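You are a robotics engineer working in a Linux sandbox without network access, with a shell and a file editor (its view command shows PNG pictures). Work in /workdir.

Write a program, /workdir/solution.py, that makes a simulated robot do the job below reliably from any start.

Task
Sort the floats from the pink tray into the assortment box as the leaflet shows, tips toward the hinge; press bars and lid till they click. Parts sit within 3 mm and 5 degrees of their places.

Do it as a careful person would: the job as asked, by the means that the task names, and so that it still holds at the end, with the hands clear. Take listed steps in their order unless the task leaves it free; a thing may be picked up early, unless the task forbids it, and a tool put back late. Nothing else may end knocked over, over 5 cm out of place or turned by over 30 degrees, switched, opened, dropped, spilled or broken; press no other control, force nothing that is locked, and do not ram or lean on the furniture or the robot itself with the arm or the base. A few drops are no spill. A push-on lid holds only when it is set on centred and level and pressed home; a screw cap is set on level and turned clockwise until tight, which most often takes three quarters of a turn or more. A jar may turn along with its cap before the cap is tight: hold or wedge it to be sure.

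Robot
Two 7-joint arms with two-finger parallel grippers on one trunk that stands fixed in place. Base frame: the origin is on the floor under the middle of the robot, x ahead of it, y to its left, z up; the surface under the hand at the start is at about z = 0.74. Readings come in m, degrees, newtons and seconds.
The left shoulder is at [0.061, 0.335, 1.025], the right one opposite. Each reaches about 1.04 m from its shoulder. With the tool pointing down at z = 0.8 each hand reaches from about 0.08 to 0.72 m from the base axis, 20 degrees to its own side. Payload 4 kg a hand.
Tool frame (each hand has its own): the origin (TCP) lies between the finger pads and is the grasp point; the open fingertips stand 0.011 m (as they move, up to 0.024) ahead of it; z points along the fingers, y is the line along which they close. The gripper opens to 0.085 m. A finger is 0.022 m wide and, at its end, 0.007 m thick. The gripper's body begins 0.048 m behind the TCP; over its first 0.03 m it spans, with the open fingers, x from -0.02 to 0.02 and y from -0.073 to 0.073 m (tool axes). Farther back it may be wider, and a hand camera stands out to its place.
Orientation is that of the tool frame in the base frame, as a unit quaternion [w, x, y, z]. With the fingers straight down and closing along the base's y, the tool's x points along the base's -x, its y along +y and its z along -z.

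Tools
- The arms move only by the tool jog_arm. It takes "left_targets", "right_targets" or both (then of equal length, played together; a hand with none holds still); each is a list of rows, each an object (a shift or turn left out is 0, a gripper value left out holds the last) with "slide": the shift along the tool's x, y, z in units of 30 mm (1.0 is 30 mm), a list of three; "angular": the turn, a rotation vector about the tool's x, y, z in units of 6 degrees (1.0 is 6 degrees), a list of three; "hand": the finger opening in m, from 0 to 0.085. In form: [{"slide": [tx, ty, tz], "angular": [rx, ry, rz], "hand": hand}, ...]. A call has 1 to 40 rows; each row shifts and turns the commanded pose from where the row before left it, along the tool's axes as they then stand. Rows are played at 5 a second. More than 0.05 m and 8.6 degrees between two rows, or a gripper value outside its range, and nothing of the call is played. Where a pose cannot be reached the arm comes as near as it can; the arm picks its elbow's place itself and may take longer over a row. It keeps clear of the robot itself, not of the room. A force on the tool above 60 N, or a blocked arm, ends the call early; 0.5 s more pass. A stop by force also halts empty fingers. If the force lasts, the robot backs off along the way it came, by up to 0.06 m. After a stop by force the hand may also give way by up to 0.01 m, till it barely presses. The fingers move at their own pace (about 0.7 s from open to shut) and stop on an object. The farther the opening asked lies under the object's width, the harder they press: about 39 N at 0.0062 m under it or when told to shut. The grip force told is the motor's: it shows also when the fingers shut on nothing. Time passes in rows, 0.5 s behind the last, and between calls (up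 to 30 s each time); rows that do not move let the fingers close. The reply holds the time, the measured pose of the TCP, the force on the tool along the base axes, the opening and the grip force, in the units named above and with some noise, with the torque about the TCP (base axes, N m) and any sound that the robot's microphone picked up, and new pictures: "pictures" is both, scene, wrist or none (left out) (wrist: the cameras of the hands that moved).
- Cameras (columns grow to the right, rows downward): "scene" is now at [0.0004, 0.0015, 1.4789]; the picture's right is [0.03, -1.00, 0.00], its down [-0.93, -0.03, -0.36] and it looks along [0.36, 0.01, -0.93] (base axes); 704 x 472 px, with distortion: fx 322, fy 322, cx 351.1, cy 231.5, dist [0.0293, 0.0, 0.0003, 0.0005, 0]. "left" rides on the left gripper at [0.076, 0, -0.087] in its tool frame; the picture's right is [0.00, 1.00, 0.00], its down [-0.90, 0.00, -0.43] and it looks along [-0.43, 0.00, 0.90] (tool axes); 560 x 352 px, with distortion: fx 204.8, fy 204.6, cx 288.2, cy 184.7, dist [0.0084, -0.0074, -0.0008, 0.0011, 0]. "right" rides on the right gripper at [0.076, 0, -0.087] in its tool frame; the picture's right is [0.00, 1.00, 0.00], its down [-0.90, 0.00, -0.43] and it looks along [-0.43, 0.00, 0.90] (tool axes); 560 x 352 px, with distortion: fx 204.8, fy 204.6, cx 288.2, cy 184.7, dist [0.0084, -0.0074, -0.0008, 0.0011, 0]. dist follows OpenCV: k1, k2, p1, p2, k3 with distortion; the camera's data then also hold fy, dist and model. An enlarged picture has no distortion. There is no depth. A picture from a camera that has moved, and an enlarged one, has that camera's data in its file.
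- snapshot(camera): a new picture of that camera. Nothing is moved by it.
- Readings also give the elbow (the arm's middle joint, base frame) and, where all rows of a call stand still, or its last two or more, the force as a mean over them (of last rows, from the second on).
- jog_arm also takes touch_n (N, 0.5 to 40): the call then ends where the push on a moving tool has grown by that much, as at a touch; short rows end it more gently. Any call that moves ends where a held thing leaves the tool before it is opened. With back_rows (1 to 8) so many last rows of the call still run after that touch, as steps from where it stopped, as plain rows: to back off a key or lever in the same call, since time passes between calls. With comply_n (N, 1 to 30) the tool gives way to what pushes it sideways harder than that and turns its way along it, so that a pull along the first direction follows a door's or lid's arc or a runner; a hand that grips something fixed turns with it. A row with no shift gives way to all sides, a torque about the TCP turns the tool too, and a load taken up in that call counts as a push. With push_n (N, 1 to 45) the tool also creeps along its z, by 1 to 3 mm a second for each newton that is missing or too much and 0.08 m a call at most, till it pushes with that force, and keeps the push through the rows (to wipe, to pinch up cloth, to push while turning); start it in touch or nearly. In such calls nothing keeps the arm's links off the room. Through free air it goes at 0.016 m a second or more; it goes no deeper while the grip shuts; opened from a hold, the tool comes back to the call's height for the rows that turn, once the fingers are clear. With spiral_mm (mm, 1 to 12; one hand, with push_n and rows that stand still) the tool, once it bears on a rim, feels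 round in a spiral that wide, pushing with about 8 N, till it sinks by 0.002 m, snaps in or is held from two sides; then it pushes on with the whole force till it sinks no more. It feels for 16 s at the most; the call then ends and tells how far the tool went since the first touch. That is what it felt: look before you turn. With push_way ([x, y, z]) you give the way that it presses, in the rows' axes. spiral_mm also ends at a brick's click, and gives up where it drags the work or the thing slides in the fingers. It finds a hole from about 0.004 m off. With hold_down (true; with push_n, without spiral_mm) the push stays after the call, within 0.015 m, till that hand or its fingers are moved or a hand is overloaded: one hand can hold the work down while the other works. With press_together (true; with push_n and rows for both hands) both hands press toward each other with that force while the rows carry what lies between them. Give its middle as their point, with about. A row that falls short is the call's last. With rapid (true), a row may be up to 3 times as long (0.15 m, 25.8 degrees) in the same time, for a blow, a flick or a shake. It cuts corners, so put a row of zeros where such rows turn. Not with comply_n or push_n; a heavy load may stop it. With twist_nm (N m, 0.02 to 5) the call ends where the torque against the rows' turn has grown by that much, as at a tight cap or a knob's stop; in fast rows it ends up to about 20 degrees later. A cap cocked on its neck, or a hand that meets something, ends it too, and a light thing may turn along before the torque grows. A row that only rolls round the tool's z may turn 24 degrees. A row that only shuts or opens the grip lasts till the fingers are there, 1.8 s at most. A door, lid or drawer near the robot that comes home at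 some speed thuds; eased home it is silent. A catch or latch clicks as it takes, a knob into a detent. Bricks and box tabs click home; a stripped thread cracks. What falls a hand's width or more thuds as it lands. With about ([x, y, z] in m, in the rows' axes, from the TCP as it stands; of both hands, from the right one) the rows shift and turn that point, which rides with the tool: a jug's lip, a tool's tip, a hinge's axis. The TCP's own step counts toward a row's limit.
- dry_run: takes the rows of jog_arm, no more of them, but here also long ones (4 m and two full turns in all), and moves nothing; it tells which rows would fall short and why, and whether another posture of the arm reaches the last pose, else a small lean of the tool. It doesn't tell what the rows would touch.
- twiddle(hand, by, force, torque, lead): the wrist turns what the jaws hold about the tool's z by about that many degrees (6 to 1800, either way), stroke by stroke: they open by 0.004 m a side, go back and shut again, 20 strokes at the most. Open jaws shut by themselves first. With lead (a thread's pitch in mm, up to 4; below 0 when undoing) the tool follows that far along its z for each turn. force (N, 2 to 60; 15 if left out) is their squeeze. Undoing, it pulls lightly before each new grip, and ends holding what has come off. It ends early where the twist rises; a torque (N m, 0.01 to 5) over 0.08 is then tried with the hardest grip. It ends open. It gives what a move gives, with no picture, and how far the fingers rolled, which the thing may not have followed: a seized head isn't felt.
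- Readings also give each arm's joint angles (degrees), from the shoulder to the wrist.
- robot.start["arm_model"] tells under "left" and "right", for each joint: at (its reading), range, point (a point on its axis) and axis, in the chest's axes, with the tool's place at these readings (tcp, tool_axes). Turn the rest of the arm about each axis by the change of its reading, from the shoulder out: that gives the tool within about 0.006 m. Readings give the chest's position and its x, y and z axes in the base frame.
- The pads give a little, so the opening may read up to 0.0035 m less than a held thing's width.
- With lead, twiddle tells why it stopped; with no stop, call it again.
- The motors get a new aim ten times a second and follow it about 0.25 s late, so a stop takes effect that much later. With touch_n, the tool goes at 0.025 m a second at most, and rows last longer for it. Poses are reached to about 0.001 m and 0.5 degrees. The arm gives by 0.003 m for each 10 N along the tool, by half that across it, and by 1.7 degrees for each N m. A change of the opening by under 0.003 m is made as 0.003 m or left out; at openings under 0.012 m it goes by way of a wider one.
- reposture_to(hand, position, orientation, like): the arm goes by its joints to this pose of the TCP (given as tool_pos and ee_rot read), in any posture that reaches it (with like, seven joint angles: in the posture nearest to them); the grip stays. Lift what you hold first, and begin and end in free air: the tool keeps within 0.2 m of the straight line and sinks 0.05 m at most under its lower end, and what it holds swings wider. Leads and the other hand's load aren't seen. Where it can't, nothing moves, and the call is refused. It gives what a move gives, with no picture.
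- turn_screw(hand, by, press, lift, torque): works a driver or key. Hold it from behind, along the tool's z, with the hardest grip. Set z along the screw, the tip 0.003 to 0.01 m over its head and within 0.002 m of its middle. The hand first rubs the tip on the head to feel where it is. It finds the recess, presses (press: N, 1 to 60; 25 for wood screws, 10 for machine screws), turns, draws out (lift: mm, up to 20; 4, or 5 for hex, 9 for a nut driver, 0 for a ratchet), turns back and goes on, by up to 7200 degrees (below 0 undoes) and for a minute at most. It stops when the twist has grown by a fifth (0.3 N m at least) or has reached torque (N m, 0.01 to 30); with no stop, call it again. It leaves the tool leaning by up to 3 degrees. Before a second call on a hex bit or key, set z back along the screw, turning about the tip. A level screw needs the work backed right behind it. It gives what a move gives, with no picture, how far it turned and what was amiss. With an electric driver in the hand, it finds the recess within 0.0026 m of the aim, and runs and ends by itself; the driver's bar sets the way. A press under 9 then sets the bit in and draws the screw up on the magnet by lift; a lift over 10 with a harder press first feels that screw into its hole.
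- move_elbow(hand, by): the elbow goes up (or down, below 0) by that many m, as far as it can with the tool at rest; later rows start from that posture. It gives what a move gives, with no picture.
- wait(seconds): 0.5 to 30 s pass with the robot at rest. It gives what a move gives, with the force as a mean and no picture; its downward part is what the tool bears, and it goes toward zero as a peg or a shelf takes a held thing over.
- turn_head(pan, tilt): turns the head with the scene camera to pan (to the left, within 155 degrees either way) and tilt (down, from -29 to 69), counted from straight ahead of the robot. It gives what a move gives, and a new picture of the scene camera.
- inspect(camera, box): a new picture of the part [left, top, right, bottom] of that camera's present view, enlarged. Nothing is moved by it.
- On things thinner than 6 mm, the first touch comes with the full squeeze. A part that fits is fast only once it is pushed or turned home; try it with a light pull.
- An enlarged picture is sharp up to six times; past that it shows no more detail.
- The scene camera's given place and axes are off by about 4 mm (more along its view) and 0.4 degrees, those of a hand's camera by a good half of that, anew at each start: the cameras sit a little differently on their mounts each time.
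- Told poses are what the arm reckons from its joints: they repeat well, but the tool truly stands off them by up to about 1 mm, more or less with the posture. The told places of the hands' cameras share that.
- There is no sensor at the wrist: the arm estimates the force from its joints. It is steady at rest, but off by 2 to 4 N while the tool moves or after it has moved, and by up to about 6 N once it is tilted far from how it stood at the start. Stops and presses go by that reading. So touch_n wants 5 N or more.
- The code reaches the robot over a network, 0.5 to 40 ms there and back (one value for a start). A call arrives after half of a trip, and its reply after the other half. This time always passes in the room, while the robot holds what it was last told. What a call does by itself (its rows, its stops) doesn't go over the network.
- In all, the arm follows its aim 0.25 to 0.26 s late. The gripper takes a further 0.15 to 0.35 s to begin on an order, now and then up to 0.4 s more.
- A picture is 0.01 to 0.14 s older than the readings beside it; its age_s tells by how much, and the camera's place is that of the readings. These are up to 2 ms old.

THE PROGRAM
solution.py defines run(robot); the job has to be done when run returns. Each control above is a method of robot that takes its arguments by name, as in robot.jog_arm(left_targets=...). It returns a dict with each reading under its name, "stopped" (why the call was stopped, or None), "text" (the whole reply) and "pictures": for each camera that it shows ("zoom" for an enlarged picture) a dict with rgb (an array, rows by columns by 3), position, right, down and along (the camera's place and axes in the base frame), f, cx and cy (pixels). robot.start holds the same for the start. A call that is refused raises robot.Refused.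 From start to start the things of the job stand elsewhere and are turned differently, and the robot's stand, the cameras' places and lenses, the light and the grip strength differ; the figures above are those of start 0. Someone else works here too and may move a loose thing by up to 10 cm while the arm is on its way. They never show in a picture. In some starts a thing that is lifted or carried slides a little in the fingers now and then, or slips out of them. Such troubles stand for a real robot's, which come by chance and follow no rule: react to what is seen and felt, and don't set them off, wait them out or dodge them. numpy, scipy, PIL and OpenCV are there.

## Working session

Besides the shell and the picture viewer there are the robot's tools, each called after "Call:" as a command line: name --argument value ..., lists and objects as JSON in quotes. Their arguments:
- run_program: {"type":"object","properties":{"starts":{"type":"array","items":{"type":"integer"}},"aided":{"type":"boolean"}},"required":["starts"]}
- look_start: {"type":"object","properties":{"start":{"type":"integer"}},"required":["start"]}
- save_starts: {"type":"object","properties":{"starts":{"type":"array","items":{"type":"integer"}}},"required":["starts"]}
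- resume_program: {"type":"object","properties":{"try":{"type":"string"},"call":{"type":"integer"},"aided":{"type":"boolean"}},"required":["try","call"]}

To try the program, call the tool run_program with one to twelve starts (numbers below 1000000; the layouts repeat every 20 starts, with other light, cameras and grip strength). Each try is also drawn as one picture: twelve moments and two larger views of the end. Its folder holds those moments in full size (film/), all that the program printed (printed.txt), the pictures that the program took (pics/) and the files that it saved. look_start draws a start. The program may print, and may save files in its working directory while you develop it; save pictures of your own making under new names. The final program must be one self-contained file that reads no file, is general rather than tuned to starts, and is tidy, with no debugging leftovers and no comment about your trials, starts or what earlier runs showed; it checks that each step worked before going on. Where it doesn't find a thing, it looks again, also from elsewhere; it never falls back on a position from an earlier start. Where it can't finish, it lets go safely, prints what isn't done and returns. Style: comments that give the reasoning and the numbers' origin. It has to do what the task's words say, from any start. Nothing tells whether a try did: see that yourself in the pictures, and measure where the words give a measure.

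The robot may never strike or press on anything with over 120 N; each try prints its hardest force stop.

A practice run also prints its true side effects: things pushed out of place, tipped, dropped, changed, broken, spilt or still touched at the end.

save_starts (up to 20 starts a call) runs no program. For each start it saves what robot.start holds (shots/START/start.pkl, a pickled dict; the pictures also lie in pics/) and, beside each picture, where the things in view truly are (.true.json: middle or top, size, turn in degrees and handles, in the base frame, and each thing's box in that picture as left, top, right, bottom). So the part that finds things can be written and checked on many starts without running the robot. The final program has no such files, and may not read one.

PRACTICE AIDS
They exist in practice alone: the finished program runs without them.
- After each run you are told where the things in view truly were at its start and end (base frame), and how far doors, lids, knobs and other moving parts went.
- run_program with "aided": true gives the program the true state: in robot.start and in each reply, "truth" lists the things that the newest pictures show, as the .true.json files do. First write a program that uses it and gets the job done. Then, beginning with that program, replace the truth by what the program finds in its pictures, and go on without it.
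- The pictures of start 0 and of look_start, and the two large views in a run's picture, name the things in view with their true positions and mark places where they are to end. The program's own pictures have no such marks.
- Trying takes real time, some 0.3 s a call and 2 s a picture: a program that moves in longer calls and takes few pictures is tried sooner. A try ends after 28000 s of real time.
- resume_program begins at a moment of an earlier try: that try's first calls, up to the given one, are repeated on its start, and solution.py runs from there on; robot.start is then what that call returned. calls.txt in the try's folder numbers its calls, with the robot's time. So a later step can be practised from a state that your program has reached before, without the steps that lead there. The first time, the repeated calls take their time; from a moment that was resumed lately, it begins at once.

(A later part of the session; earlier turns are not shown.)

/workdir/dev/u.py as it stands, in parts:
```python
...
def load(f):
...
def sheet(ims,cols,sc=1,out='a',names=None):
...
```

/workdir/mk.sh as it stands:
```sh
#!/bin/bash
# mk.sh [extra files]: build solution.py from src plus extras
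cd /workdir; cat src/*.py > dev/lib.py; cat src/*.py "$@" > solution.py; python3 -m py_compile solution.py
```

Call:
run_program --starts '[219,216,210,205,203,215]' --aided true

```text
start 219: the program ran to its end; ended at 281 s after 142 calls; force stops 0; side effects: none; picture: runs/038_start219/film.png
truly, at the start (base frame, m): assortment box middle [0.468, 0.029, 0.757], turned 17.0 degrees; big wooden float middle [0.573, 0.232, 0.751], turned -7.0 degrees; big wooden float middle [0.573, 0.343, 0.751], turned 13.0 degrees; big wooden float middle [0.401, 0.232, 0.751], turned -169.0 degrees; big pink float middle [0.573, 0.288, 0.75], turned 170.0 degrees; big pink float middle [0.573, 0.397, 0.75], turned -7.0 degrees; big pink float middle [0.401, 0.288, 0.75], turned 7.0 degrees; big lime float middle [0.488, 0.397, 0.751], turned 177.0 degrees; big lime float middle [0.402, 0.342, 0.751], turned 178.0 degrees; big lime float middle [0.4, 0.398, 0.751], turned -16.0 degrees; big orange float middle [0.499, 0.342, 0.753], turned -122.0 degrees; big orange float middle [0.485, 0.233, 0.753], turned -13.0 degrees; big orange float middle [0.485, 0.287, 0.753], turned 14.0 degrees; long divider middle [0.476, -0.138, 0.761], turned -3.0 degrees; short divider middle [0.475, -0.178, 0.761], turned -3.0 degrees; keeper bar middle [0.41, -0.21, 0.754], turned -6.0 degrees
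truly, at the end (base frame, m): assortment box middle [0.466, 0.053, 0.757], turned 16.0 degrees; big wooden float middle [0.573, 0.232, 0.751], turned -7.0 degrees; big wooden float middle [0.573, 0.343, 0.751], turned 13.0 degrees; big wooden float middle [0.401, 0.232, 0.751], turned -169.0 degrees; big pink float middle [0.573, 0.288, 0.75], turned 170.0 degrees; big pink float middle [0.573, 0.397, 0.75], turned -7.0 degrees; big pink float middle [0.401, 0.288, 0.75], turned 7.0 degrees; big lime float middle [0.488, 0.397, 0.751], turned 177.0 degrees; big lime float middle [0.402, 0.342, 0.751], turned 178.0 degrees; big lime float middle [0.4, 0.398, 0.751], turned -16.0 degrees; big orange float middle [0.499, 0.342, 0.753], turned -122.0 degrees; big orange float middle [0.485, 0.233, 0.753], turned -13.0 degrees; big orange float middle [0.485, 0.287, 0.753], turned 14.0 degrees; long divider middle [0.466, 0.054, 0.756], turned 16.0 degrees; short divider middle [0.466, 0.054, 0.756], turned -74.0 degrees; keeper bar middle [0.41, -0.21, 0.754], turned -6.0 degrees
The box is filled and shut.

start 216: the program ran to its end; ended at 285 s after 168 calls; force stops 0; side effects: none; picture: runs/038_start216/film.png
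truly, at the start (base frame, m): assortment box middle [0.43, 0.029, 0.757], turned -83.0 degrees; big wooden float middle [0.573, 0.233, 0.751], turned -7.0 degrees; big wooden float middle [0.573, 0.343, 0.751], turned 13.0 degrees; big wooden float middle [0.4, 0.233, 0.751], turned -169.0 degrees; big pink float middle [0.573, 0.288, 0.75], turned 170.0 degrees; big pink float middle [0.573, 0.398, 0.75], turned -7.0 degrees; big pink float middle [0.401, 0.288, 0.75], turned 7.0 degrees; big lime float middle [0.488, 0.398, 0.751], turned 177.0 degrees; big lime float middle [0.402, 0.343, 0.751], turned 178.0 degrees; big lime float middle [0.4, 0.398, 0.751], turned -16.0 degrees; big orange float middle [0.501, 0.339, 0.753], turned -106.0 degrees; big orange float middle [0.485, 0.233, 0.753], turned -13.0 degrees; big orange float middle [0.485, 0.287, 0.753], turned 14.0 degrees; long divider middle [0.472, -0.145, 0.761], turned 0.0 degrees; short divider middle [0.472, -0.185, 0.761], turned 0.0 degrees; keeper bar middle [0.449, -0.35, 0.746], turned -169.0 degrees
truly, at the end (base frame, m): assortment box middle [0.43, 0.028, 0.757], turned -84.0 degrees; big wooden float middle [0.573, 0.233, 0.751], turned -7.0 degrees; big wooden float middle [0.573, 0.343, 0.751], turned 13.0 degrees; big wooden float middle [0.4, 0.233, 0.751], turned -169.0 degrees; big pink float middle [0.573, 0.288, 0.75], turned 170.0 degrees; big pink float middle [0.573, 0.398, 0.75], turned -7.0 degrees; big pink float middle [0.401, 0.288, 0.75], turned 7.0 degrees; big lime float middle [0.488, 0.398, 0.751], turned 177.0 degrees; big lime float middle [0.402, 0.343, 0.751], turned 178.0 degrees; big lime float middle [0.4, 0.398, 0.751], turned -16.0 degrees; big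 orange float middle [0.501, 0.339, 0.753], turned -106.0 degrees; big orange float middle [0.485, 0.233, 0.753], turned -13.0 degrees; big orange float middle [0.485, 0.287, 0.753], turned 14.0 degrees; long divider middle [0.431, 0.028, 0.756], turned -84.0 degrees; short divider middle [0.431, 0.028, 0.756], turned 6.0 degrees; keeper bar middle [0.449, -0.35, 0.746], turned -169.0 degrees
The box is filled and shut.

start 210: the program ran to its end; ended at 342 s after 187 calls; force stops 0; side effects: none; picture: runs/038_start210/film.png
truly, at the start (base frame, m): assortment box middle [0.456, 0.007, 0.757], turned -5.0 degrees; big wooden float middle [0.558, 0.181, 0.751], turned -9.0 degrees; big wooden float middle [0.562, 0.291, 0.751], turned 10.0 degrees; big wooden float middle [0.385, 0.187, 0.751], turned -171.0 degrees; big pink float middle [0.559, 0.236, 0.75], turned 168.0 degrees; big pink float middle [0.564, 0.346, 0.75], turned -9.0 degrees; big pink float middle [0.388, 0.243, 0.75], turned 5.0 degrees; big lime float middle [0.478, 0.349, 0.751], turned 175.0 degrees; big lime float middle [0.39, 0.297, 0.751], turned 176.0 degrees; big lime float middle [0.391, 0.353, 0.751], turned -18.0 degrees; big orange float middle [0.474, 0.294, 0.753], turned -5.0 degrees; big orange float middle [0.47, 0.185, 0.753], turned -15.0 degrees; big orange float middle [0.472, 0.239, 0.753], turned 12.0 degrees; long divider middle [0.472, -0.195, 0.761], turned 0.0 degrees; short divider middle [0.472, -0.235, 0.761], turned 0.0 degrees; keeper bar middle [0.462, -0.49, 0.746], turned 170.0 degrees
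truly, at the end (base frame, m): assortment box middle [0.451, 0.039, 0.757], turned -7.0 degrees; big wooden float middle [0.558, 0.181, 0.751], turned -9.0 degrees; big wooden float middle [0.562, 0.291, 0.751], turned 10.0 degrees; big wooden float middle [0.385, 0.187, 0.751], turned -171.0 degrees; big pink float middle [0.559, 0.236, 0.75], turned 168.0 degrees; big pink float middle [0.564, 0.346, 0.75], turned -9.0 degrees; big pink float middle [0.388, 0.243, 0.75], turned 5.0 degrees; big lime float middle [0.478, 0.349, 0.751], turned 175.0 degrees; big lime float middle [0.39, 0.297, 0.751], turned 176.0 degrees; big lime float middle [0.391, 0.353, 0.751], turned -18.0 degrees; big orange float middle [0.474, 0.294, 0.753], turned -5.0 degrees; big orange float middle [0.47, 0.185, 0.753], turned -15.0 degrees; big orange float middle [0.472, 0.239, 0.753], turned 12.0 degrees; long divider middle [0.452, 0.04, 0.756], turned 173.0 degrees; short divider middle [0.452, 0.04, 0.756], turned -97.0 degrees; keeper bar middle [0.462, -0.49, 0.746], turned 170.0 degrees
The box is filled and shut.

start 205: the program ran to its end; ended at 280 s after 160 calls; force stops 0; side effects: none; picture: runs/038_start205/film.png
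truly, at the start (base frame, m): assortment box middle [0.433, 0.043, 0.757], turned -91.0 degrees; big wooden float middle [0.572, 0.233, 0.751], turned -5.0 degrees; big wooden float middle [0.569, 0.343, 0.751], turned 14.0 degrees; big wooden float middle [0.399, 0.228, 0.751], turned -168.0 degrees; big pink float middle [0.57, 0.288, 0.75], turned 172.0 degrees; big pink float middle [0.568, 0.398, 0.75], turned -5.0 degrees; big pink float middle [0.399, 0.284, 0.75], turned 8.0 degrees; big lime float middle [0.482, 0.396, 0.751], turned 179.0 degrees; big lime float middle [0.398, 0.339, 0.751], turned 179.0 degrees; big lime float middle [0.395, 0.394, 0.751], turned -14.0 degrees; big orange float middle [0.481, 0.341, 0.753], turned -2.0 degrees; big orange float middle [0.484, 0.231, 0.753], turned -11.0 degrees; big orange float middle [0.483, 0.285, 0.753], turned 16.0 degrees; long divider middle [0.472, -0.145, 0.761], turned 0.0 degrees; short divider middle [0.472, -0.185, 0.761], turned 0.0 degrees; keeper bar middle [0.528, -0.423, 0.746], turned -1.0 degrees
truly, at the end (base frame, m): assortment box middle [0.434, 0.043, 0.757], turned -91.0 degrees; big wooden float middle [0.572, 0.233, 0.751], turned -5.0 degrees; big wooden float middle [0.569, 0.343, 0.751], turned 14.0 degrees; big wooden float middle [0.399, 0.228, 0.751], turned -168.0 degrees; big pink float middle [0.57, 0.288, 0.75], turned 172.0 degrees; big pink float middle [0.568, 0.398, 0.75], turned -5.0 degrees; big pink float middle [0.399, 0.284, 0.75], turned 8.0 degrees; big lime float middle [0.482, 0.396, 0.751], turned 179.0 degrees; big lime float middle [0.398, 0.339, 0.751], turned 179.0 degrees; big lime float middle [0.395, 0.394, 0.751], turned -14.0 degrees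; big orange float middle [0.481, 0.341, 0.753], turned -2.0 degrees; big orange float middle [0.484, 0.231, 0.753], turned -11.0 degrees; big orange float middle [0.483, 0.285, 0.753], turned 16.0 degrees; long divider middle [0.435, 0.042, 0.756], turned -91.0 degrees; short divider middle [0.435, 0.043, 0.756], turned 179.0 degrees; keeper bar middle [0.528, -0.423, 0.746], turned -1.0 degrees
The box is filled and shut.

start 203: the program ran to its end; ended at 558 s after 254 calls; force stops 0; side effects: none; picture: runs/038_start203/film.png
truly, at the start (base frame, m): assortment box middle [0.392, 0.093, 0.757], turned -86.0 degrees; big wooden float middle [0.523, 0.282, 0.751], turned -7.0 degrees; big wooden float middle [0.523, 0.393, 0.751], turned 13.0 degrees; big wooden float middle [0.351, 0.282, 0.751], turned -169.0 degrees; big pink float middle [0.523, 0.338, 0.75], turned 170.0 degrees; big pink float middle [0.523, 0.447, 0.75], turned -7.0 degrees; big pink float middle [0.351, 0.338, 0.75], turned 7.0 degrees; big lime float middle [0.438, 0.447, 0.751], turned 177.0 degrees; big lime float middle [0.352, 0.392, 0.751], turned 178.0 degrees; big lime float middle [0.35, 0.448, 0.751], turned -16.0 degrees; big orange float middle [0.435, 0.393, 0.753], turned -3.0 degrees; big orange float middle [0.435, 0.283, 0.753], turned -13.0 degrees; big orange float middle [0.435, 0.337, 0.753], turned 14.0 degrees; long divider middle [0.422, -0.095, 0.761], turned 0.0 degrees; short divider middle [0.422, -0.135, 0.761], turned 0.0 degrees; keeper bar middle [0.357, -0.195, 0.754], turned 0.0 degrees
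truly, at the end (base frame, m): assortment box middle [0.392, 0.093, 0.757], turned -86.0 degrees; big wooden float middle [0.523, 0.282, 0.751], turned -7.0 degrees; big wooden float middle [0.523, 0.393, 0.751], turned 13.0 degrees; big wooden float middle [0.351, 0.282, 0.751], turned -169.0 degrees; big pink float middle [0.523, 0.338, 0.75], turned 170.0 degrees; big pink float middle [0.523, 0.447, 0.75], turned -7.0 degrees; big pink float middle [0.351, 0.338, 0.75], turned 7.0 degrees; big lime float middle [0.438, 0.447, 0.751], turned 177.0 degrees; big lime float middle [0.352, 0.392, 0.751], turned 178.0 degrees; big lime float middle [0.35, 0.448, 0.751], turned -16.0 degrees; big orange float middle [0.435, 0.393, 0.753], turned -3.0 degrees; big orange float middle [0.435, 0.283, 0.753], turned -13.0 degrees; big orange float middle [0.435, 0.337, 0.753], turned 14.0 degrees; long divider middle [0.393, 0.093, 0.756], turned -86.0 degrees; short divider middle [0.445, -0.124, 0.762], turned -2.0 degrees; keeper bar middle [0.374, -0.182, 0.754], turned -2.0 degrees
Giving up: a step keeps failing.
Not done: short divider, lid

start 215: the program ran to its end; ended at 262 s after 133 calls; force stops 0; side effects: none; picture: runs/038_start215/film.png
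truly, at the start (base frame, m): assortment box middle [0.536, -0.012, 0.757], turned -17.0 degrees; big wooden float middle [0.623, 0.183, 0.751], turned -7.0 degrees; big wooden float middle [0.623, 0.293, 0.751], turned 13.0 degrees; big wooden float middle [0.45, 0.183, 0.751], turned -169.0 degrees; big pink float middle [0.623, 0.238, 0.75], turned 170.0 degrees; big pink float middle [0.623, 0.348, 0.75], turned -7.0 degrees; big pink float middle [0.451, 0.238, 0.75], turned 7.0 degrees; big lime float middle [0.538, 0.348, 0.751], turned 177.0 degrees; big lime float middle [0.452, 0.293, 0.751], turned 178.0 degrees; big lime float middle [0.45, 0.348, 0.751], turned -16.0 degrees; big orange float middle [0.503, 0.286, 0.753], turned 85.0 degrees; big orange float middle [0.535, 0.183, 0.753], turned -13.0 degrees; big orange float middle [0.535, 0.237, 0.753], turned 14.0 degrees; long divider middle [0.522, -0.195, 0.761], turned 0.0 degrees; short divider middle [0.522, -0.235, 0.761], turned 0.0 degrees; keeper bar middle [0.529, -0.392, 0.75], turned -161.0 degrees
truly, at the end (base frame, m): assortment box middle [0.536, -0.013, 0.757], turned -18.0 degrees; big wooden float middle [0.623, 0.183, 0.751], turned -7.0 degrees; big wooden float middle [0.623, 0.293, 0.751], turned 13.0 degrees; big wooden float middle [0.45, 0.183, 0.751], turned -169.0 degrees; big pink float middle [0.623, 0.238, 0.75], turned 170.0 degrees; big pink float middle [0.623, 0.348, 0.75], turned -7.0 degrees; big pink float middle [0.451, 0.238, 0.75], turned 7.0 degrees; big lime float middle [0.538, 0.348, 0.751], turned 177.0 degrees; big lime float middle [0.452, 0.293, 0.751], turned 178.0 degrees; big lime float middle [0.45, 0.348, 0.751], turned -16.0 degrees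; big orange float middle [0.503, 0.286, 0.753], turned 85.0 degrees; big orange float middle [0.535, 0.183, 0.753], turned -13.0 degrees; big orange float middle [0.535, 0.237, 0.753], turned 14.0 degrees; long divider middle [0.537, -0.013, 0.756], turned -18.0 degrees; short divider middle [0.537, -0.013, 0.756], turned 72.0 degrees; keeper bar middle [0.529, -0.392, 0.75], turned -161.0 degrees
The box is filled and shut.
```

```bash
cd /workdir; ./mk.sh; for r in runs/038*; do echo $r; grep -E "^(Trying|Giving|FORCED|Not|The )| - (hand_over|drag|put_back)" $r/log.txt | cut -c1-90 | sed 's/^/   /'; done
```

```text
runs/038_start203
   FORCED DROP long divider [113.5  -6.9  86.1]
   Trying again: forced drop.
    - hand_over  #55 real 103
    - drag   #93 real 201
   Trying again: there was no room to take the short divider.
    - drag   #105 real 247
   Trying again: there was no room to take the short divider.
    - drag   #120 real 295
   Trying again: there was no room to take the short divider.
    - drag   #134 real 337
   Trying again: there was no room to take the short divider.
    - drag   #146 real 375
   Trying again: there was no room to take the short divider.
    - drag   #162 real 414
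   Trying again: there was no room to take the short divider.
    - drag   #178 real 456
   Trying again: there was no room to take the short divider.
    - drag   #194 real 500
   Trying again: there was no room to take the short divider.
   Trying again: the fingers have not caught the short divider.
   Trying again: the fingers have not caught the short divider.
   Giving up: a step keeps failing.
   Not done: short divider, lid
runs/038_start205
   FORCED DROP long divider [131.7   6.2  86.7]
   Trying again: forced drop.
   FORCED DROP short divider [ 75.7  28.5 120.7]
   Trying again: forced drop.
    - hand_over  #121 real 228
   The box is filled and shut.
runs/038_start210
   FORCED DROP long divider [   7.7 -171.1   87. ]
   Trying again: forced drop.
    - hand_over  #51 real 87
   Trying again: the long divider has slipped from the fingers.
   FORCED DROP short divider [  26.1 -115.5   86.2]
   Trying again: forced drop.
    - hand_over  #150 real 316
   The box is filled and shut.
runs/038_start215
   FORCED DROP long divider [-30.9  -0.   85.8]
   Trying again: forced drop.
   FORCED DROP short divider [  54.  -158.4   86.7]
   Trying again: forced drop.
    - hand_over  #94 real 175
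   The box is filled and shut.
runs/038_start216
   FORCED DROP long divider [129.9  -5.4 104.4]
   Trying again: forced drop.
    - hand_over  #45 real 83
   FORCED DROP short divider [  0.   17.  104.2]
   Trying again: forced drop.
   The box is filled and shut.
runs/038_start219
   FORCED DROP long divider [30.9 -0.2 85.7]
   Trying again: forced drop.
   FORCED DROP short divider [-10.5 -41.5  86.4]
   Trying again: forced drop.
    - hand_over  #99 real 192
   The box is filled and shut.
```

```bash
cd /workdir; grep -E "==|fit_box|dragplan|seen \+ short|grasp|Trying|FORCED|view v.*(peer|pick)" runs/038_start203/log.txt | cut -c1-130 | head -70; for s in 219 210; do echo; grep -E "==|fit_box|FORCED|Trying" runs/038_start$s/log.txt | cut -c1-110 | head -16; done; cd dev; python3 - <<'EOF'
from u import *
fs=[f for f in sorted(glob.glob('/workdir/runs/038_start203/v*')) if 'peer' in f or 'pick' in f]
fs=fs[:7]+fs[-5:]
sheet([load(f).rgb for f in fs],3,.8,names=[f[-14:-4] for f in fs])
EOF
```

```text
  fit_box box (382.4 98.1 742.8|0.0 0.0 -86.0) 4.00 err [ -9.6   5.1 -14.2] -0
  fit_box box (458.9 -12.9 742.8|0.0 0.0 94.3) 2.00 err [  66.9 -105.9  -14.2] 0
  fit_box box (383.3 81.0 742.8|0.0 0.0 -86.0) 0.18 err [ -8.7 -12.  -14.2] -0
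  fit_box box (381.9 97.9 742.8|0.0 0.0 -86.0) 2.43 err [-10.1   4.9 -14.2] 0
  fit_box box (345.8 410.6 742.8|-0.0 -0.0 -94.6) 0.00 err [-46.2 317.6 -14.2] -9
  fit_box box (405.9 399.5 742.8|-0.0 -0.0 -129.0) 0.00 err [ 13.9 306.5 -14.2] -43
  fit_box box (383.3 92.3 742.8|0.0 0.0 -86.5) 0.00 err [ -8.7  -0.7 -14.2] -1
  fit_box box (391.8 92.8 742.8|0.0 0.0 -86.4) 4.00 err [ -0.2  -0.2 -14.2] -0
  fit_box box (392.6 79.3 742.8|0.0 0.0 -86.4) 0.68 err [  0.6 -13.7 -14.2] -0
  fit_box box (390.4 115.3 742.8|0.0 0.0 -86.4) 0.00 err [ -1.6  22.3 -14.2] -0
   seen + short divider (425.4 -134.4 756.7|-1.3 -0.0 -179.5) 0.98 err [ 3.4  0.6 -4.3] 1
   seen + short divider (424.6 -134.4 757.2|-0.8 -0.0 -179.5) 0.97 err [ 2.6  0.6 -3.8] 1
  fit_box box (392.9 93.2 742.8|0.0 0.0 -86.3) 4.00 err [  0.9   0.2 -14.2] -0
== install 0 long divider #19 real 32
  view v008_peer
   seen + short divider (422.0 -135.1 761.1|0.0 0.0 -180.0) 1.00 err [ 0.  -0.1  0.1] 0
  grasp ('(30.0 0.0 25.5|180.0 0.0 0.0)', 15, True, 0.0)
  view v009_pick
FORCED DROP long divider [113.5  -6.9  86.1]
Trying again: forced drop.
== install 0 long divider #32 real 57
  fit_box box (391.8 92.8 742.8|0.0 0.0 -86.4) 4.00 err [ -0.2  -0.2 -14.2] -0
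  fit_box box (392.1 92.4 742.8|0.0 0.0 -86.4) 3.39 err [  0.1  -0.6 -14.2] -0
   seen + short divider* (365.5 -81.8 764.7|1.1 8.3 -135.9) 0.87 err [-57.5  53.2   3.7] 44
  view v015_peer
  grasp ('(-38.0 -0.0 22.8|0.0 180.0 0.0)', 39, True, np.float64(15.8))
  view v016_pick
  fit_box box (392.2 93.5 742.8|0.0 0.0 -86.3) 2.25 err [  0.2   0.5 -14.2] -0
== install 1 short divider #85 real 183
  view v020_peer
  view v021_peer
   seen + short divider (422.5 -135.0 761.4|-0.1 0.0 -179.8) 0.95 err [-0.5  0.   0.4] 0
  grasp None
  dragplan ('(422.6 -153.0 795.7|-110.6 110.2 29.6)', array([  0.1, -25. ,   0. ]))
   seen + short divider (422.6 -160.0 761.4|-0.1 0.0 -179.8) 0.95 err [ -0.4 -25.    0.4] 0
Trying again: there was no room to take the short divider.
== install 1 short divider #98 real 223
  fit_box box (392.5 93.1 742.8|0.0 0.0 -86.4) 4.00 err [  0.5   0.1 -14.2] -0
  fit_box box (392.7 92.7 742.8|0.0 0.0 -86.4) 3.94 err [  0.7  -0.3 -14.2] -0
  view v024_peer
   seen + short divider (422.6 -135.2 761.3|-0.1 -0.0 179.9) 0.97 err [-0.4 -0.2 -0.7] -0
  grasp None
  dragplan ('(422.6 -153.2 795.6|-110.3 110.5 29.6)', array([ -0., -25.,   0.]))
   seen + short divider (422.6 -160.2 761.3|-0.1 -0.0 179.9) 0.97 err [ -0.4 -25.2  -0.7] -0
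Trying again: there was no room to take the short divider.
== install 1 short divider #109 real 267
  fit_box box (392.4 93.0 742.8|0.0 0.0 -86.4) 4.00 err [  0.4  -0.  -14.2] -0
  fit_box box (392.6 92.8 742.8|0.0 0.0 -86.4) 4.00 err [  0.6  -0.2 -14.2] -0
  view v027_peer
   seen + short divider (422.6 -135.1 761.5|-0.1 0.0 180.0) 1.00 err [-0.4 -0.1 -0.5] -0
  grasp None
  dragplan ('(422.6 -153.1 795.8|-110.4 110.4 29.6)', array([ -0., -25.,   0.]))
   seen + short divider (422.6 -160.1 761.5|-0.1 0.0 180.0) 1.00 err [ -0.4 -25.1  -0.5] -0
Trying again: there was no room to take the short divider.
== install 1 short divider #125 real 312
  fit_box box (392.4 92.9 742.8|0.0 0.0 -86.4) 4.00 err [  0.4  -0.1 -14.2] -0
  fit_box box (392.7 92.7 742.8|0.0 0.0 -86.5) 4.00 err [  0.7  -0.3 -14.2] -0
  view v030_peer
   seen + short divider (422.6 -135.0 761.7|0.1 -0.0 179.9) 0.98 err [-0.4 -0.   0.7] -0
  grasp None
  dragplan ('(422.5 -153.0 796.0|-110.3 110.5 29.6)', array([ -0., -25.,   0.]))
   seen + short divider (422.5 -160.0 761.7|0.1 -0.0 179.9) 0.98 err [ -0.5 -25.    0.7] -0
Trying again: there was no room to take the short divider.
== install 1 short divider #139 real 354
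  fit_box box (392.3 93.0 742.8|0.0 0.0 -86.4) 4.00 err [  0.3  -0.  -14.2] -0
  fit_box box (392.6 92.7 742.8|0.0 0.0 -86.5) 4.00 err [  0.6  -0.3 -14.2] -0
  view v033_peer
   seen + short divider (422.4 -134.8 761.6|-0.1 -0.0 180.0) 0.98 err [-0.6  0.2  0.6] -0
  grasp None
  dragplan ('(422.4 -152.8 795.9|-110.4 110.4 29.6)', array([ -0., -25.,   0.]))

  fit_box box (474.1 26.6 742.8|0.0 0.0 17.2) 4.00 err [  6.1  -2.4 -14.2] 0
  fit_box box (492.0 32.0 742.8|0.0 0.0 17.2) 0.00 err [ 24.    3.  -14.2] 0
  fit_box box (457.3 21.2 742.8|0.0 0.0 17.1) 0.00 err [-10.7  -7.8 -14.2] 0
  fit_box box (336.1 398.9 742.8|0.0 0.0 168.8) 0.00 err [-131.9  369.9  -14.2] -28
  fit_box box (475.7 344.8 742.8|-0.0 -0.0 -128.4) 0.00 err [  7.7 315.8 -14.2] 35
  fit_box box (467.9 30.0 742.8|0.0 0.0 17.1) 4.00 err [ -0.1   1.  -14.2] 0
  fit_box box (467.7 30.6 742.8|0.0 0.0 17.1) 4.00 err [ -0.3   1.6 -14.2] 0
== install 0 long divider #20 real 34
FORCED DROP long divider [30.9 -0.2 85.7]
Trying again: forced drop.
== install 0 long divider #34 real 63
  fit_box box (467.9 30.2 742.8|0.0 0.0 17.2) 3.82 err [ -0.1   1.2 -14.2] 0
  fit_box box (468.0 30.5 742.8|0.0 0.0 17.1) 4.00 err [  0.    1.5 -14.2] 0
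  fit_box box (469.1 28.8 742.8|0.0 0.0 17.1) 1.85 err [  0.1   0.8 -14.2] 0
== install 1 short divider #73 real 139
FORCED DROP short divider [-10.5 -41.5  86.4]

  fit_box box (461.8 1.5 742.8|0.0 0.0 -5.1) 4.00 err [  5.8  -5.5 -14.2] -0
  fit_box box (478.3 0.0 742.8|0.0 0.0 -5.2) 0.22 err [ 22.3  -7.  -14.2] -0
  fit_box box (441.6 3.3 742.8|0.0 0.0 -5.1) 0.00 err [-14.4  -3.7 -14.2] -0
  fit_box box (403.4 301.4 742.8|-0.0 -0.0 -97.3) 0.00 err [-52.6 294.4 -14.2] 88
  fit_box box (450.2 328.3 742.8|-0.0 -0.0 -170.7) 0.00 err [ -5.8 321.3 -14.2] 14
  fit_box box (455.9 7.9 742.8|0.0 0.0 -5.1) 1.96 err [ -0.1   0.9 -14.2] -0
  fit_box box (456.1 8.3 742.8|0.0 0.0 -4.9) 4.00 err [  0.1   1.3 -14.2] 0
== install 0 long divider #15 real 27
FORCED DROP long divider [   7.7 -171.1   87. ]
Trying again: forced drop.
== install 0 long divider #27 real 46
  fit_box box (455.5 7.5 742.8|0.0 0.0 -4.9) 4.00 err [ -0.5   0.5 -14.2] 0
  fit_box box (456.2 7.5 742.8|0.0 0.0 -4.9) 4.00 err [  0.2   0.5 -14.2] 0
  fit_box box (456.1 7.8 742.8|0.0 0.0 -5.0) 2.25 err [  0.1   0.8 -14.2] -0
Trying again: the long divider has slipped from the fingers.
== install 0 long divider #78 real 156
```

View /workdir/pics/a.png

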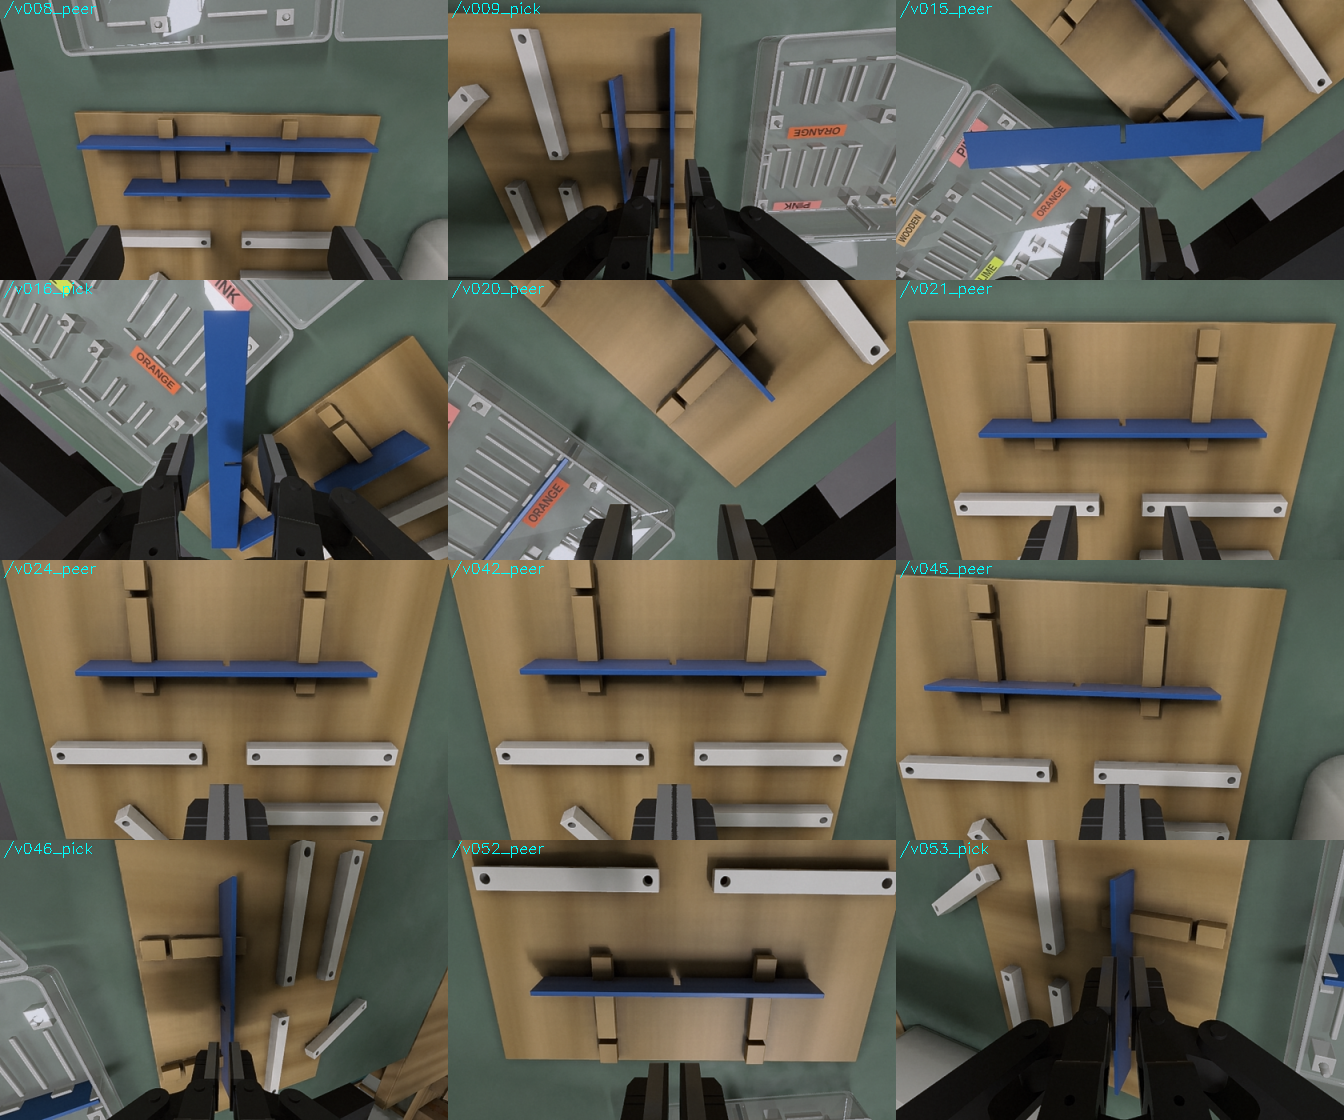

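```bash
cd /workdir; sed -n '1,/dragplan/p' runs/038_start203/log.txt | grep -E "==|seen \+ (long|short|keeper)|view v" | cut -c1-100; grep -n "  grasp (" runs/038_start203/log.txt | tail -2; for s in 219 210; do echo; grep -E "^==|fit_box| - " runs/038_start$s/log.txt | cut -c1-110 | tail -n +8 | sed -n '/install 1/,$p'; done; sed -n '/install 0 long divider #78/,/install 1/p' runs/038_start210/log.txt | grep -E "fit_box| - " | cut -c1-110
```

```text
  view v001_calibrate
  view v002_calibrate
  view v003_scene
  view v004_scene
  view v005_scene
  view v006_view_box
   seen + long divider (420.6 -93.3 772.2|-1.0 0.1 -179.6) 0.81 err [-1.4  1.7 11.2] 0
   seen + short divider (425.4 -134.4 756.7|-1.3 -0.0 -179.5) 0.98 err [ 3.4  0.6 -4.3] 1
   seen + keeper bar (490.1 -243.1 750.6|-0.8 0.6 0.3) 0.97 err [133.1 -48.1  -3.4] 0
   seen + keeper bar (360.0 -194.1 752.0|0.7 1.0 0.3) 0.90 err [ 3.   0.9 -2. ] 0
   seen + keeper bar (489.3 -192.9 751.3|0.5 0.4 0.6) 0.82 err [132.3   2.1  -2.7] 1
   seen + long divider (424.4 -94.3 758.3|-0.3 -0.0 -179.5) 0.84 err [ 2.4  0.7 -2.7] 0
   seen + short divider (424.6 -134.4 757.2|-0.8 -0.0 -179.5) 0.97 err [ 2.6  0.6 -3.8] 1
   seen + keeper bar (360.2 -194.3 751.6|0.4 0.9 0.4) 0.94 err [ 3.2  0.7 -2.4] 0
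   seen + keeper bar (489.0 -242.5 752.2|0.3 0.4 0.5) 0.98 err [132.  -47.5  -1.8] 1
   seen + keeper bar (489.2 -192.9 751.4|1.0 0.5 0.4) 0.82 err [132.2   2.1  -2.6] 0
   seen + keeper bar (380.1 -281.3 749.1|6.8 -8.1 123.7) 0.99 err [ 23.1 -86.3  -4.9] -56
  view v007_view_box
== install 0 long divider #19 real 32
  view v008_peer
   seen + long divider (422.0 -94.8 761.7|-0.0 0.0 180.0) 1.00 err [0.  0.2 0.7] -0
   seen + short divider (422.0 -135.1 761.1|0.0 0.0 -180.0) 1.00 err [ 0.  -0.1  0.1] 0
   seen + keeper bar (356.4 -197.8 750.2|4.3 3.0 177.8) 0.71 err [-0.6 -2.8 -3.8] -2
  view v009_pick
== install 0 long divider #32 real 57
  view v010_view_box
  view v011_view_box
  view v012_scene
  view v013_scene
  view v014_scene
   seen + long divider* (385.4 -59.8 771.3|2.7 10.3 -134.9) 0.99 err [-0.6  2.2  3.3] -0
   seen + long divider (386.2 -133.3 771.2|-0.5 0.0 -178.9) 0.63 err [  0.2 -71.3   3.2] -44
   seen + keeper bar (489.8 -242.8 750.9|-0.3 0.4 -179.4) 0.99 err [132.8 -47.8  -3.1] 1
   seen + keeper bar (360.1 -194.2 751.6|0.7 0.9 0.3) 0.89 err [ 3.1  0.8 -2.4] 0
   seen + keeper bar (489.4 -193.0 751.2|0.7 0.4 0.6) 0.85 err [132.4   2.   -2.8] 1
   seen + long divider (386.1 -133.5 771.2|-0.5 0.0 -178.9) 0.63 err [  0.1 -71.5   3.2] -44
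   seen + short divider* (365.5 -81.8 764.7|1.1 8.3 -135.9) 0.87 err [-57.5  53.2   3.7] 44
   seen + keeper bar (359.7 -194.0 752.5|0.4 1.1 0.3) 0.90 err [ 2.7  1.  -1.5] 0
   seen + keeper bar (488.4 -242.2 753.0|0.1 0.5 0.5) 0.98 err [131.4 -47.2  -1. ] 1
   seen + keeper bar (379.6 -280.9 750.0|6.8 -8.2 123.7) 0.99 err [ 22.6 -85.9  -4. ] -56
   seen + keeper bar (488.6 -192.7 752.3|-1.1 2.4 -179.6) 0.82 err [131.6   2.3  -1.7] 0
  view v015_peer
   seen + long divider* (387.2 -60.2 767.5|3.1 12.9 -133.0) 0.94 err [ 1.2  1.8 -0.5] 1
   seen + keeper bar (354.7 -196.3 751.3|-0.9 -1.3 0.3) 0.67 err [-2.3 -1.3 -2.7] 0
  view v016_pick
  view v017_measure_load
  view v018_insert
  view v019_measure_load
== install 1 short divider #85 real 183
  view v020_peer
  view v021_peer
   seen + short divider (422.5 -135.0 761.4|-0.1 0.0 -179.8) 0.95 err [-0.5  0.   0.4] 0
   seen + keeper bar (356.3 -196.3 752.0|-0.8 1.5 -0.8) 0.96 err [-0.7 -1.3 -2. ] -1
   seen + keeper bar (486.7 -194.9 754.1|1.2 -0.5 179.5) 0.96 err [129.7   0.1   0.1] -1
447:  grasp ('(16.0 -10.4 23.3|-0.0 -176.1 -37.4)', 6, False, 30.7)
508:  grasp ('(44.0 -10.4 23.3|-156.0 -0.0 -0.0)', 6, False, np.float64(38.1))

== install 1 short divider #73 real 139
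 - insert  1 short divider #81 real 154
== install 1 short divider #83 real 163
 - check_box 1 short divider #83 real 163
  fit_box box (468.4 28.6 742.8|0.0 0.0 17.2) 3.89 err [ -0.6   0.6 -14.2] 0
   seen - pink float (517.1 33.4 749.2|0.0 0.0 9.8) 0.53 err [ -55.9 -254.6   -0.8] 20
   seen - orange float (498.8 114.6 751.1|1.0 -6.9 7.5) 0.43 err [  13.8 -118.4   -1.9] 20
   seen - long divider (469.3 28.8 756.4|-0.1 -0.0 -162.9) 1.00 err [ 0.3 -0.2  0.4] 0
  fit_box box (468.9 29.0 742.8|0.0 0.0 17.1) 3.54 err [ -0.1   1.  -14.2] 0
   seen - pink float (534.8 40.2 749.2|0.0 0.0 13.8) 0.52 err [ -38.2 -247.8   -0.8] 24
   seen - long divider (469.6 29.1 756.5|0.2 0.0 -163.0) 1.00 err [0.6 0.1 0.5] 0
   seen - long divider (469.5 28.2 757.4|-0.0 -0.0 -162.9) 0.77 err [ 0.5 -0.8  1.4] 0
 - hand_over  #99 real 192
 - insert  1 short divider #120 real 273
  fit_box box (468.3 28.9 742.8|0.0 0.0 17.1) 4.00 err [ -0.7   0.9 -14.2] 0

== install 1 short divider #116 real 240
 - insert  1 short divider #126 real 258
== install 1 short divider #128 real 266
 - check_box 1 short divider #128 real 266
  fit_box box (456.1 7.3 742.8|0.0 0.0 -4.6) 3.26 err [ -0.9   0.3 -14.2] 0
   seen - orange float (508.5 -7.5 751.6|-0.6 -7.0 -14.3) 0.53 err [  38.5 -192.5   -1.4] 1
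   seen - orange float (514.7 75.4 752.2|-10.7 0.4 -175.4) 0.44 err [  44.7 -109.6   -0.8] 19
   seen - long divider (456.5 7.4 756.5|0.3 -0.0 175.3) 0.97 err [-0.5  0.4  0.5] 0
  fit_box box (456.6 7.3 742.8|0.0 0.0 -4.7) 4.00 err [ -0.4   0.3 -14.2] 0
   seen - pink float (520.8 -7.6 749.2|-0.0 -0.0 -177.0) 0.53 err [ -38.2 -243.6   -0.8] 15
   seen - long divider (456.4 7.5 757.1|-0.2 0.0 175.3) 1.00 err [-0.6  0.5  1.1] 0
   seen - long divider (456.3 7.4 758.2|-0.0 0.0 175.1) 1.00 err [-0.7  0.4  2.2] 0
   seen - keeper bar* (754.2 134.0 752.4|0.2 1.0 71.0) 0.45 err [292.2 624.    6.4] 81
 - hand_over  #150 real 316
 - insert  1 short divider #166 real 356
  fit_box box (456.8 7.9 742.8|0.0 0.0 -4.7) 4.00 err [ -0.2   0.9 -14.2] 0
 - check_box 0 long divider #78 real 156
  fit_box box (456.0 8.5 742.8|0.0 0.0 -4.9) 3.26 err [  0.    1.5 -14.2] 0
   seen - orange float (508.3 -5.0 751.8|-0.2 -7.0 3.2) 0.52 err [  38.3 -190.    -1.2] 18
   seen - orange float (515.8 78.5 751.5|0.1 -7.0 -1.3) 0.44 err [  45.8 -106.5   -1.5] 14
  fit_box box (456.4 8.8 742.8|0.0 0.0 -5.0) 2.85 err [  0.4   1.8 -14.2] 0
   seen - orange float (515.1 -7.1 751.8|-10.8 0.3 -176.0) 0.51 err [  45.1 -192.1   -1.2] 19
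 - insert  0 long divider #97 real 192
  fit_box box (456.7 7.9 742.8|0.0 0.0 -4.8) 2.25 err [ -0.3   0.9 -14.2] 0
```

```bash
cd /workdir; sed -n '/insert  1 short divider #120/,$p' runs/038_start219/log.txt | cut -c1-150; echo; sed -n '/insert  1 short divider #166/,$p' runs/038_start210/log.txt | cut -c1-150
```

```text
 - insert  1 short divider #120 real 273
   elbow [22.9, 38.7, -22.1, 88.1, 16.6, 56.4, 130.3] [0.469, 0.0292, 0.8733] 246.8
   jog#122 l 17  t251 [465.   43.  830.2] y-73 w2.9 g33 F [ 0.1 -0.1 -0.2] j [39 38  7 44]  
  view v023_insert
  fit_box box (468.3 28.9 742.8|0.0 0.0 17.1) 4.00 err [ -0.7   0.9 -14.2] 0
  view v024_measure_load
  load (12.0 -0.1 26.8|0.6 179.7 0.7) change (2.7 -0.0 -0.0|0.0 0.0 0.6)
   jog#125 l 1  t252 [464.8  40.5 829.3] y-73 w2.9 g33 F [ 1.2  0.4 -0.3] j [39 39  7 44]  
   jog#126 l 3 {'touch_n': 6} t253 [464.6  40.3 818.5] y-73 w2.9 g32 F [-0.3  0.1 -0.9] j [39 40  6 44]  
   jog#127 l 24 {'touch_n': 6} t257 [464.2  40.1 798.5] y-73 w2.9 g33 F [-0.4  0.1  0.5] j [39 41  6 44] stopped in row 17 (left hand): touch 
   jog#128 l 3  t258 [465.5  40.2 800.5] y-73 w2.9 g32 F [-0.3  0.8  0.3] j [39 41  6 44]  
   jog#129 l 2  t259 [465.5  40.2 800.5] y-73 w2.9 g32 F [-0.2  0.9  0.1] j [39 41  6 44]  
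   jog#130 l 2  t260 [465.5  40.2 800.5] y-73 w2.9 g33 F [-0.2  1.   0.2] j [39 41  6 44]  
   jog#131 l 13 {'touch_n': 6} t263 [465.3  39.3 786.8] y-74 w2.9 g33 F [ 0.1 -0.2 -0.2] j [38 43  5 44] stopped in row 13 (left hand): touch 
   jog#132 l 1  t264 [464.7  39.6 786.9] y-74 w6.1 g0 F [ 0.   0.6 -0.1] j [38 43  6 44]  
   jog#133 l 5  t266 [465.7  39.6 822.5] y-74 w6.1 g0 F [ 0.5  1.1 -1.3] j [38 39  6 43]  
   jog#134 l 3  t267 [467.9  28.9 820.7] y-74 w0.0 g30 F [-0.1  0.5 -1.9] j [40 40  6 42]  
   jog#135 l 17 {'touch_n': 6} t271 [467.9  29.1 794. ] y-74 w0.0 g28 F [-0.4  0.   1.6] j [40 43  6 42] stopped in row 17 (left hand): touch 
   jog#136 l 6 {'push_n': 12} t273 [468.6  28.4 793.8] y-74 w0.0 g28 F [-3.5  2.3 12. ] j [39 43  5 42]  
   jog#137 l 6  t274 [468.1  28.8 818.5] y-74 w0.0 g30 F [ 0.4  0.4 -0.4] j [40 41  5 42]  
   jog#138 l 2  t275 [467.8  29.2 822.9] y-74 w0.0 g30 F [ 0.7  0.4 -0.6] j [40 40  5 42]  
  press False -0.0
   jog#139 l 17  t279 [ 402.8  551.4 1057.2] y-120 w0.0 g30 F [0.  0.3 0.3] j [-24  13  11 156]  
   jog#140 l 2  t280 [ 402.8  551.2 1057.3] y-120 w0.0 g29 F [0.  0.3 0.3] j [-24  13  11 156]  
   jog#141 l 2  t281 [ 400.2  550.  1059.8] y-120 w0.0 g30 F [-0.2  0.  -1. ] j [-24  13  11 156]  
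The box is filled and shut.

 - insert  1 short divider #166 real 356
   jog#167 l 15  t312 [457.6  24.1 829.6] y-95 w2.7 g28 F [-0.5  1.7  0.8] j [33 39 -6 53]  
  view v036_insert
  fit_box box (456.8 7.9 742.8|0.0 0.0 -4.7) 4.00 err [ -0.2   0.9 -14.2] 0
  view v037_measure_load
  load (15.0 -0.0 26.0|179.9 -0.0 0.3) change (-0.9 0.0 -0.1|-0.0 -0.1 0.0)
   jog#170 l 1  t313 [457.8  24.  829.8] y-95 w2.7 g28 F [-0.5  1.7  1. ] j [33 39 -6 53]  
   jog#171 l 2  t314 [457.8  24.1 829.8] y-95 w2.7 g28 F [-0.5  1.8  0.9] j [33 39 -6 53]  
   jog#172 l 2  t315 [458.6  22.2 828.7] y-95 w2.7 g28 F [-1.7  0.6  0.3] j [33 40 -6 53]  
   jog#173 l 3 {'touch_n': 6} t316 [458.8  22.  817.1] y-95 w2.7 g28 F [-0.1  1.   0.9] j [33 41 -6 52]  
   jog#174 l 2  t317 [458.8  22.  817.1] y-95 w2.7 g28 F [-0.2  1.   0.9] j [33 41 -6 52]  
   jog#175 l 2  t318 [457.7  23.  817.5] y-95 w2.7 g28 F [-0.3  1.4 -0.3] j [33 40 -6 52]  
   jog#176 l 24 {'touch_n': 6} t324 [457.8  22.8 782.8] y-95 w2.7 g27 F [-0.1 -0.7  1.8] j [33 44 -6 52]  
   jog#177 l 1  t325 [457.2  22.7 781.1] y-95 w6.7 g0 F [ 0.   0.1 -0.8] j [33 44 -5 52]  
   jog#178 l 5  t326 [457.3  23.  816.5] y-95 w6.7 g0 F [0.3 0.5 0.4] j [33 41 -6 52]  
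   jog#179 l 3  t328 [456.4   7.4 819. ] y-95 w0.0 g26 F [-0.8  2.1 -0.7] j [36 41 -5 51]  
   jog#180 l 2  t328 [456.4   7.4 819.3] y-95 w0.0 g26 F [-0.8  2.1 -0.7] j [36 41 -5 51]  
   jog#181 l 2  t329 [456.8   8.6 821.4] y-95 w0.0 g26 F [-1.1  1.3 -0.8] j [35 41 -5 51]  
   jog#182 l 17 {'touch_n': 6} t333 [457.3   7.8 794.1] y-95 w0.0 g23 F [-2.2  1.3  2.3] j [36 44 -5 51] stopped in row 17 (left hand): touch 
   jog#183 l 6 {'push_n': 12} t335 [457.7   7.6 793.9] y-95 w0.0 g23 F [-2.8  2.1 11.6] j [36 44 -5 51]  
   jog#184 l 6  t337 [456.8   7.9 818. ] y-95 w0.0 g27 F [-0.5  0.8 -0.6] j [35 41 -5 51]  
   jog#185 l 2  t338 [457.8   7.9 824. ] y-95 w0.0 g26 F [-0.3  0.8  0.3] j [35 41 -5 51]  
  press False 0.1
   jog#186 l 17  t342 [ 400.6  549.9 1060. ] y-120 w0.0 g26 F [ 0.9 -1.3  1.2] j [-31  13   2 153]  
The box is filled and shut.
```

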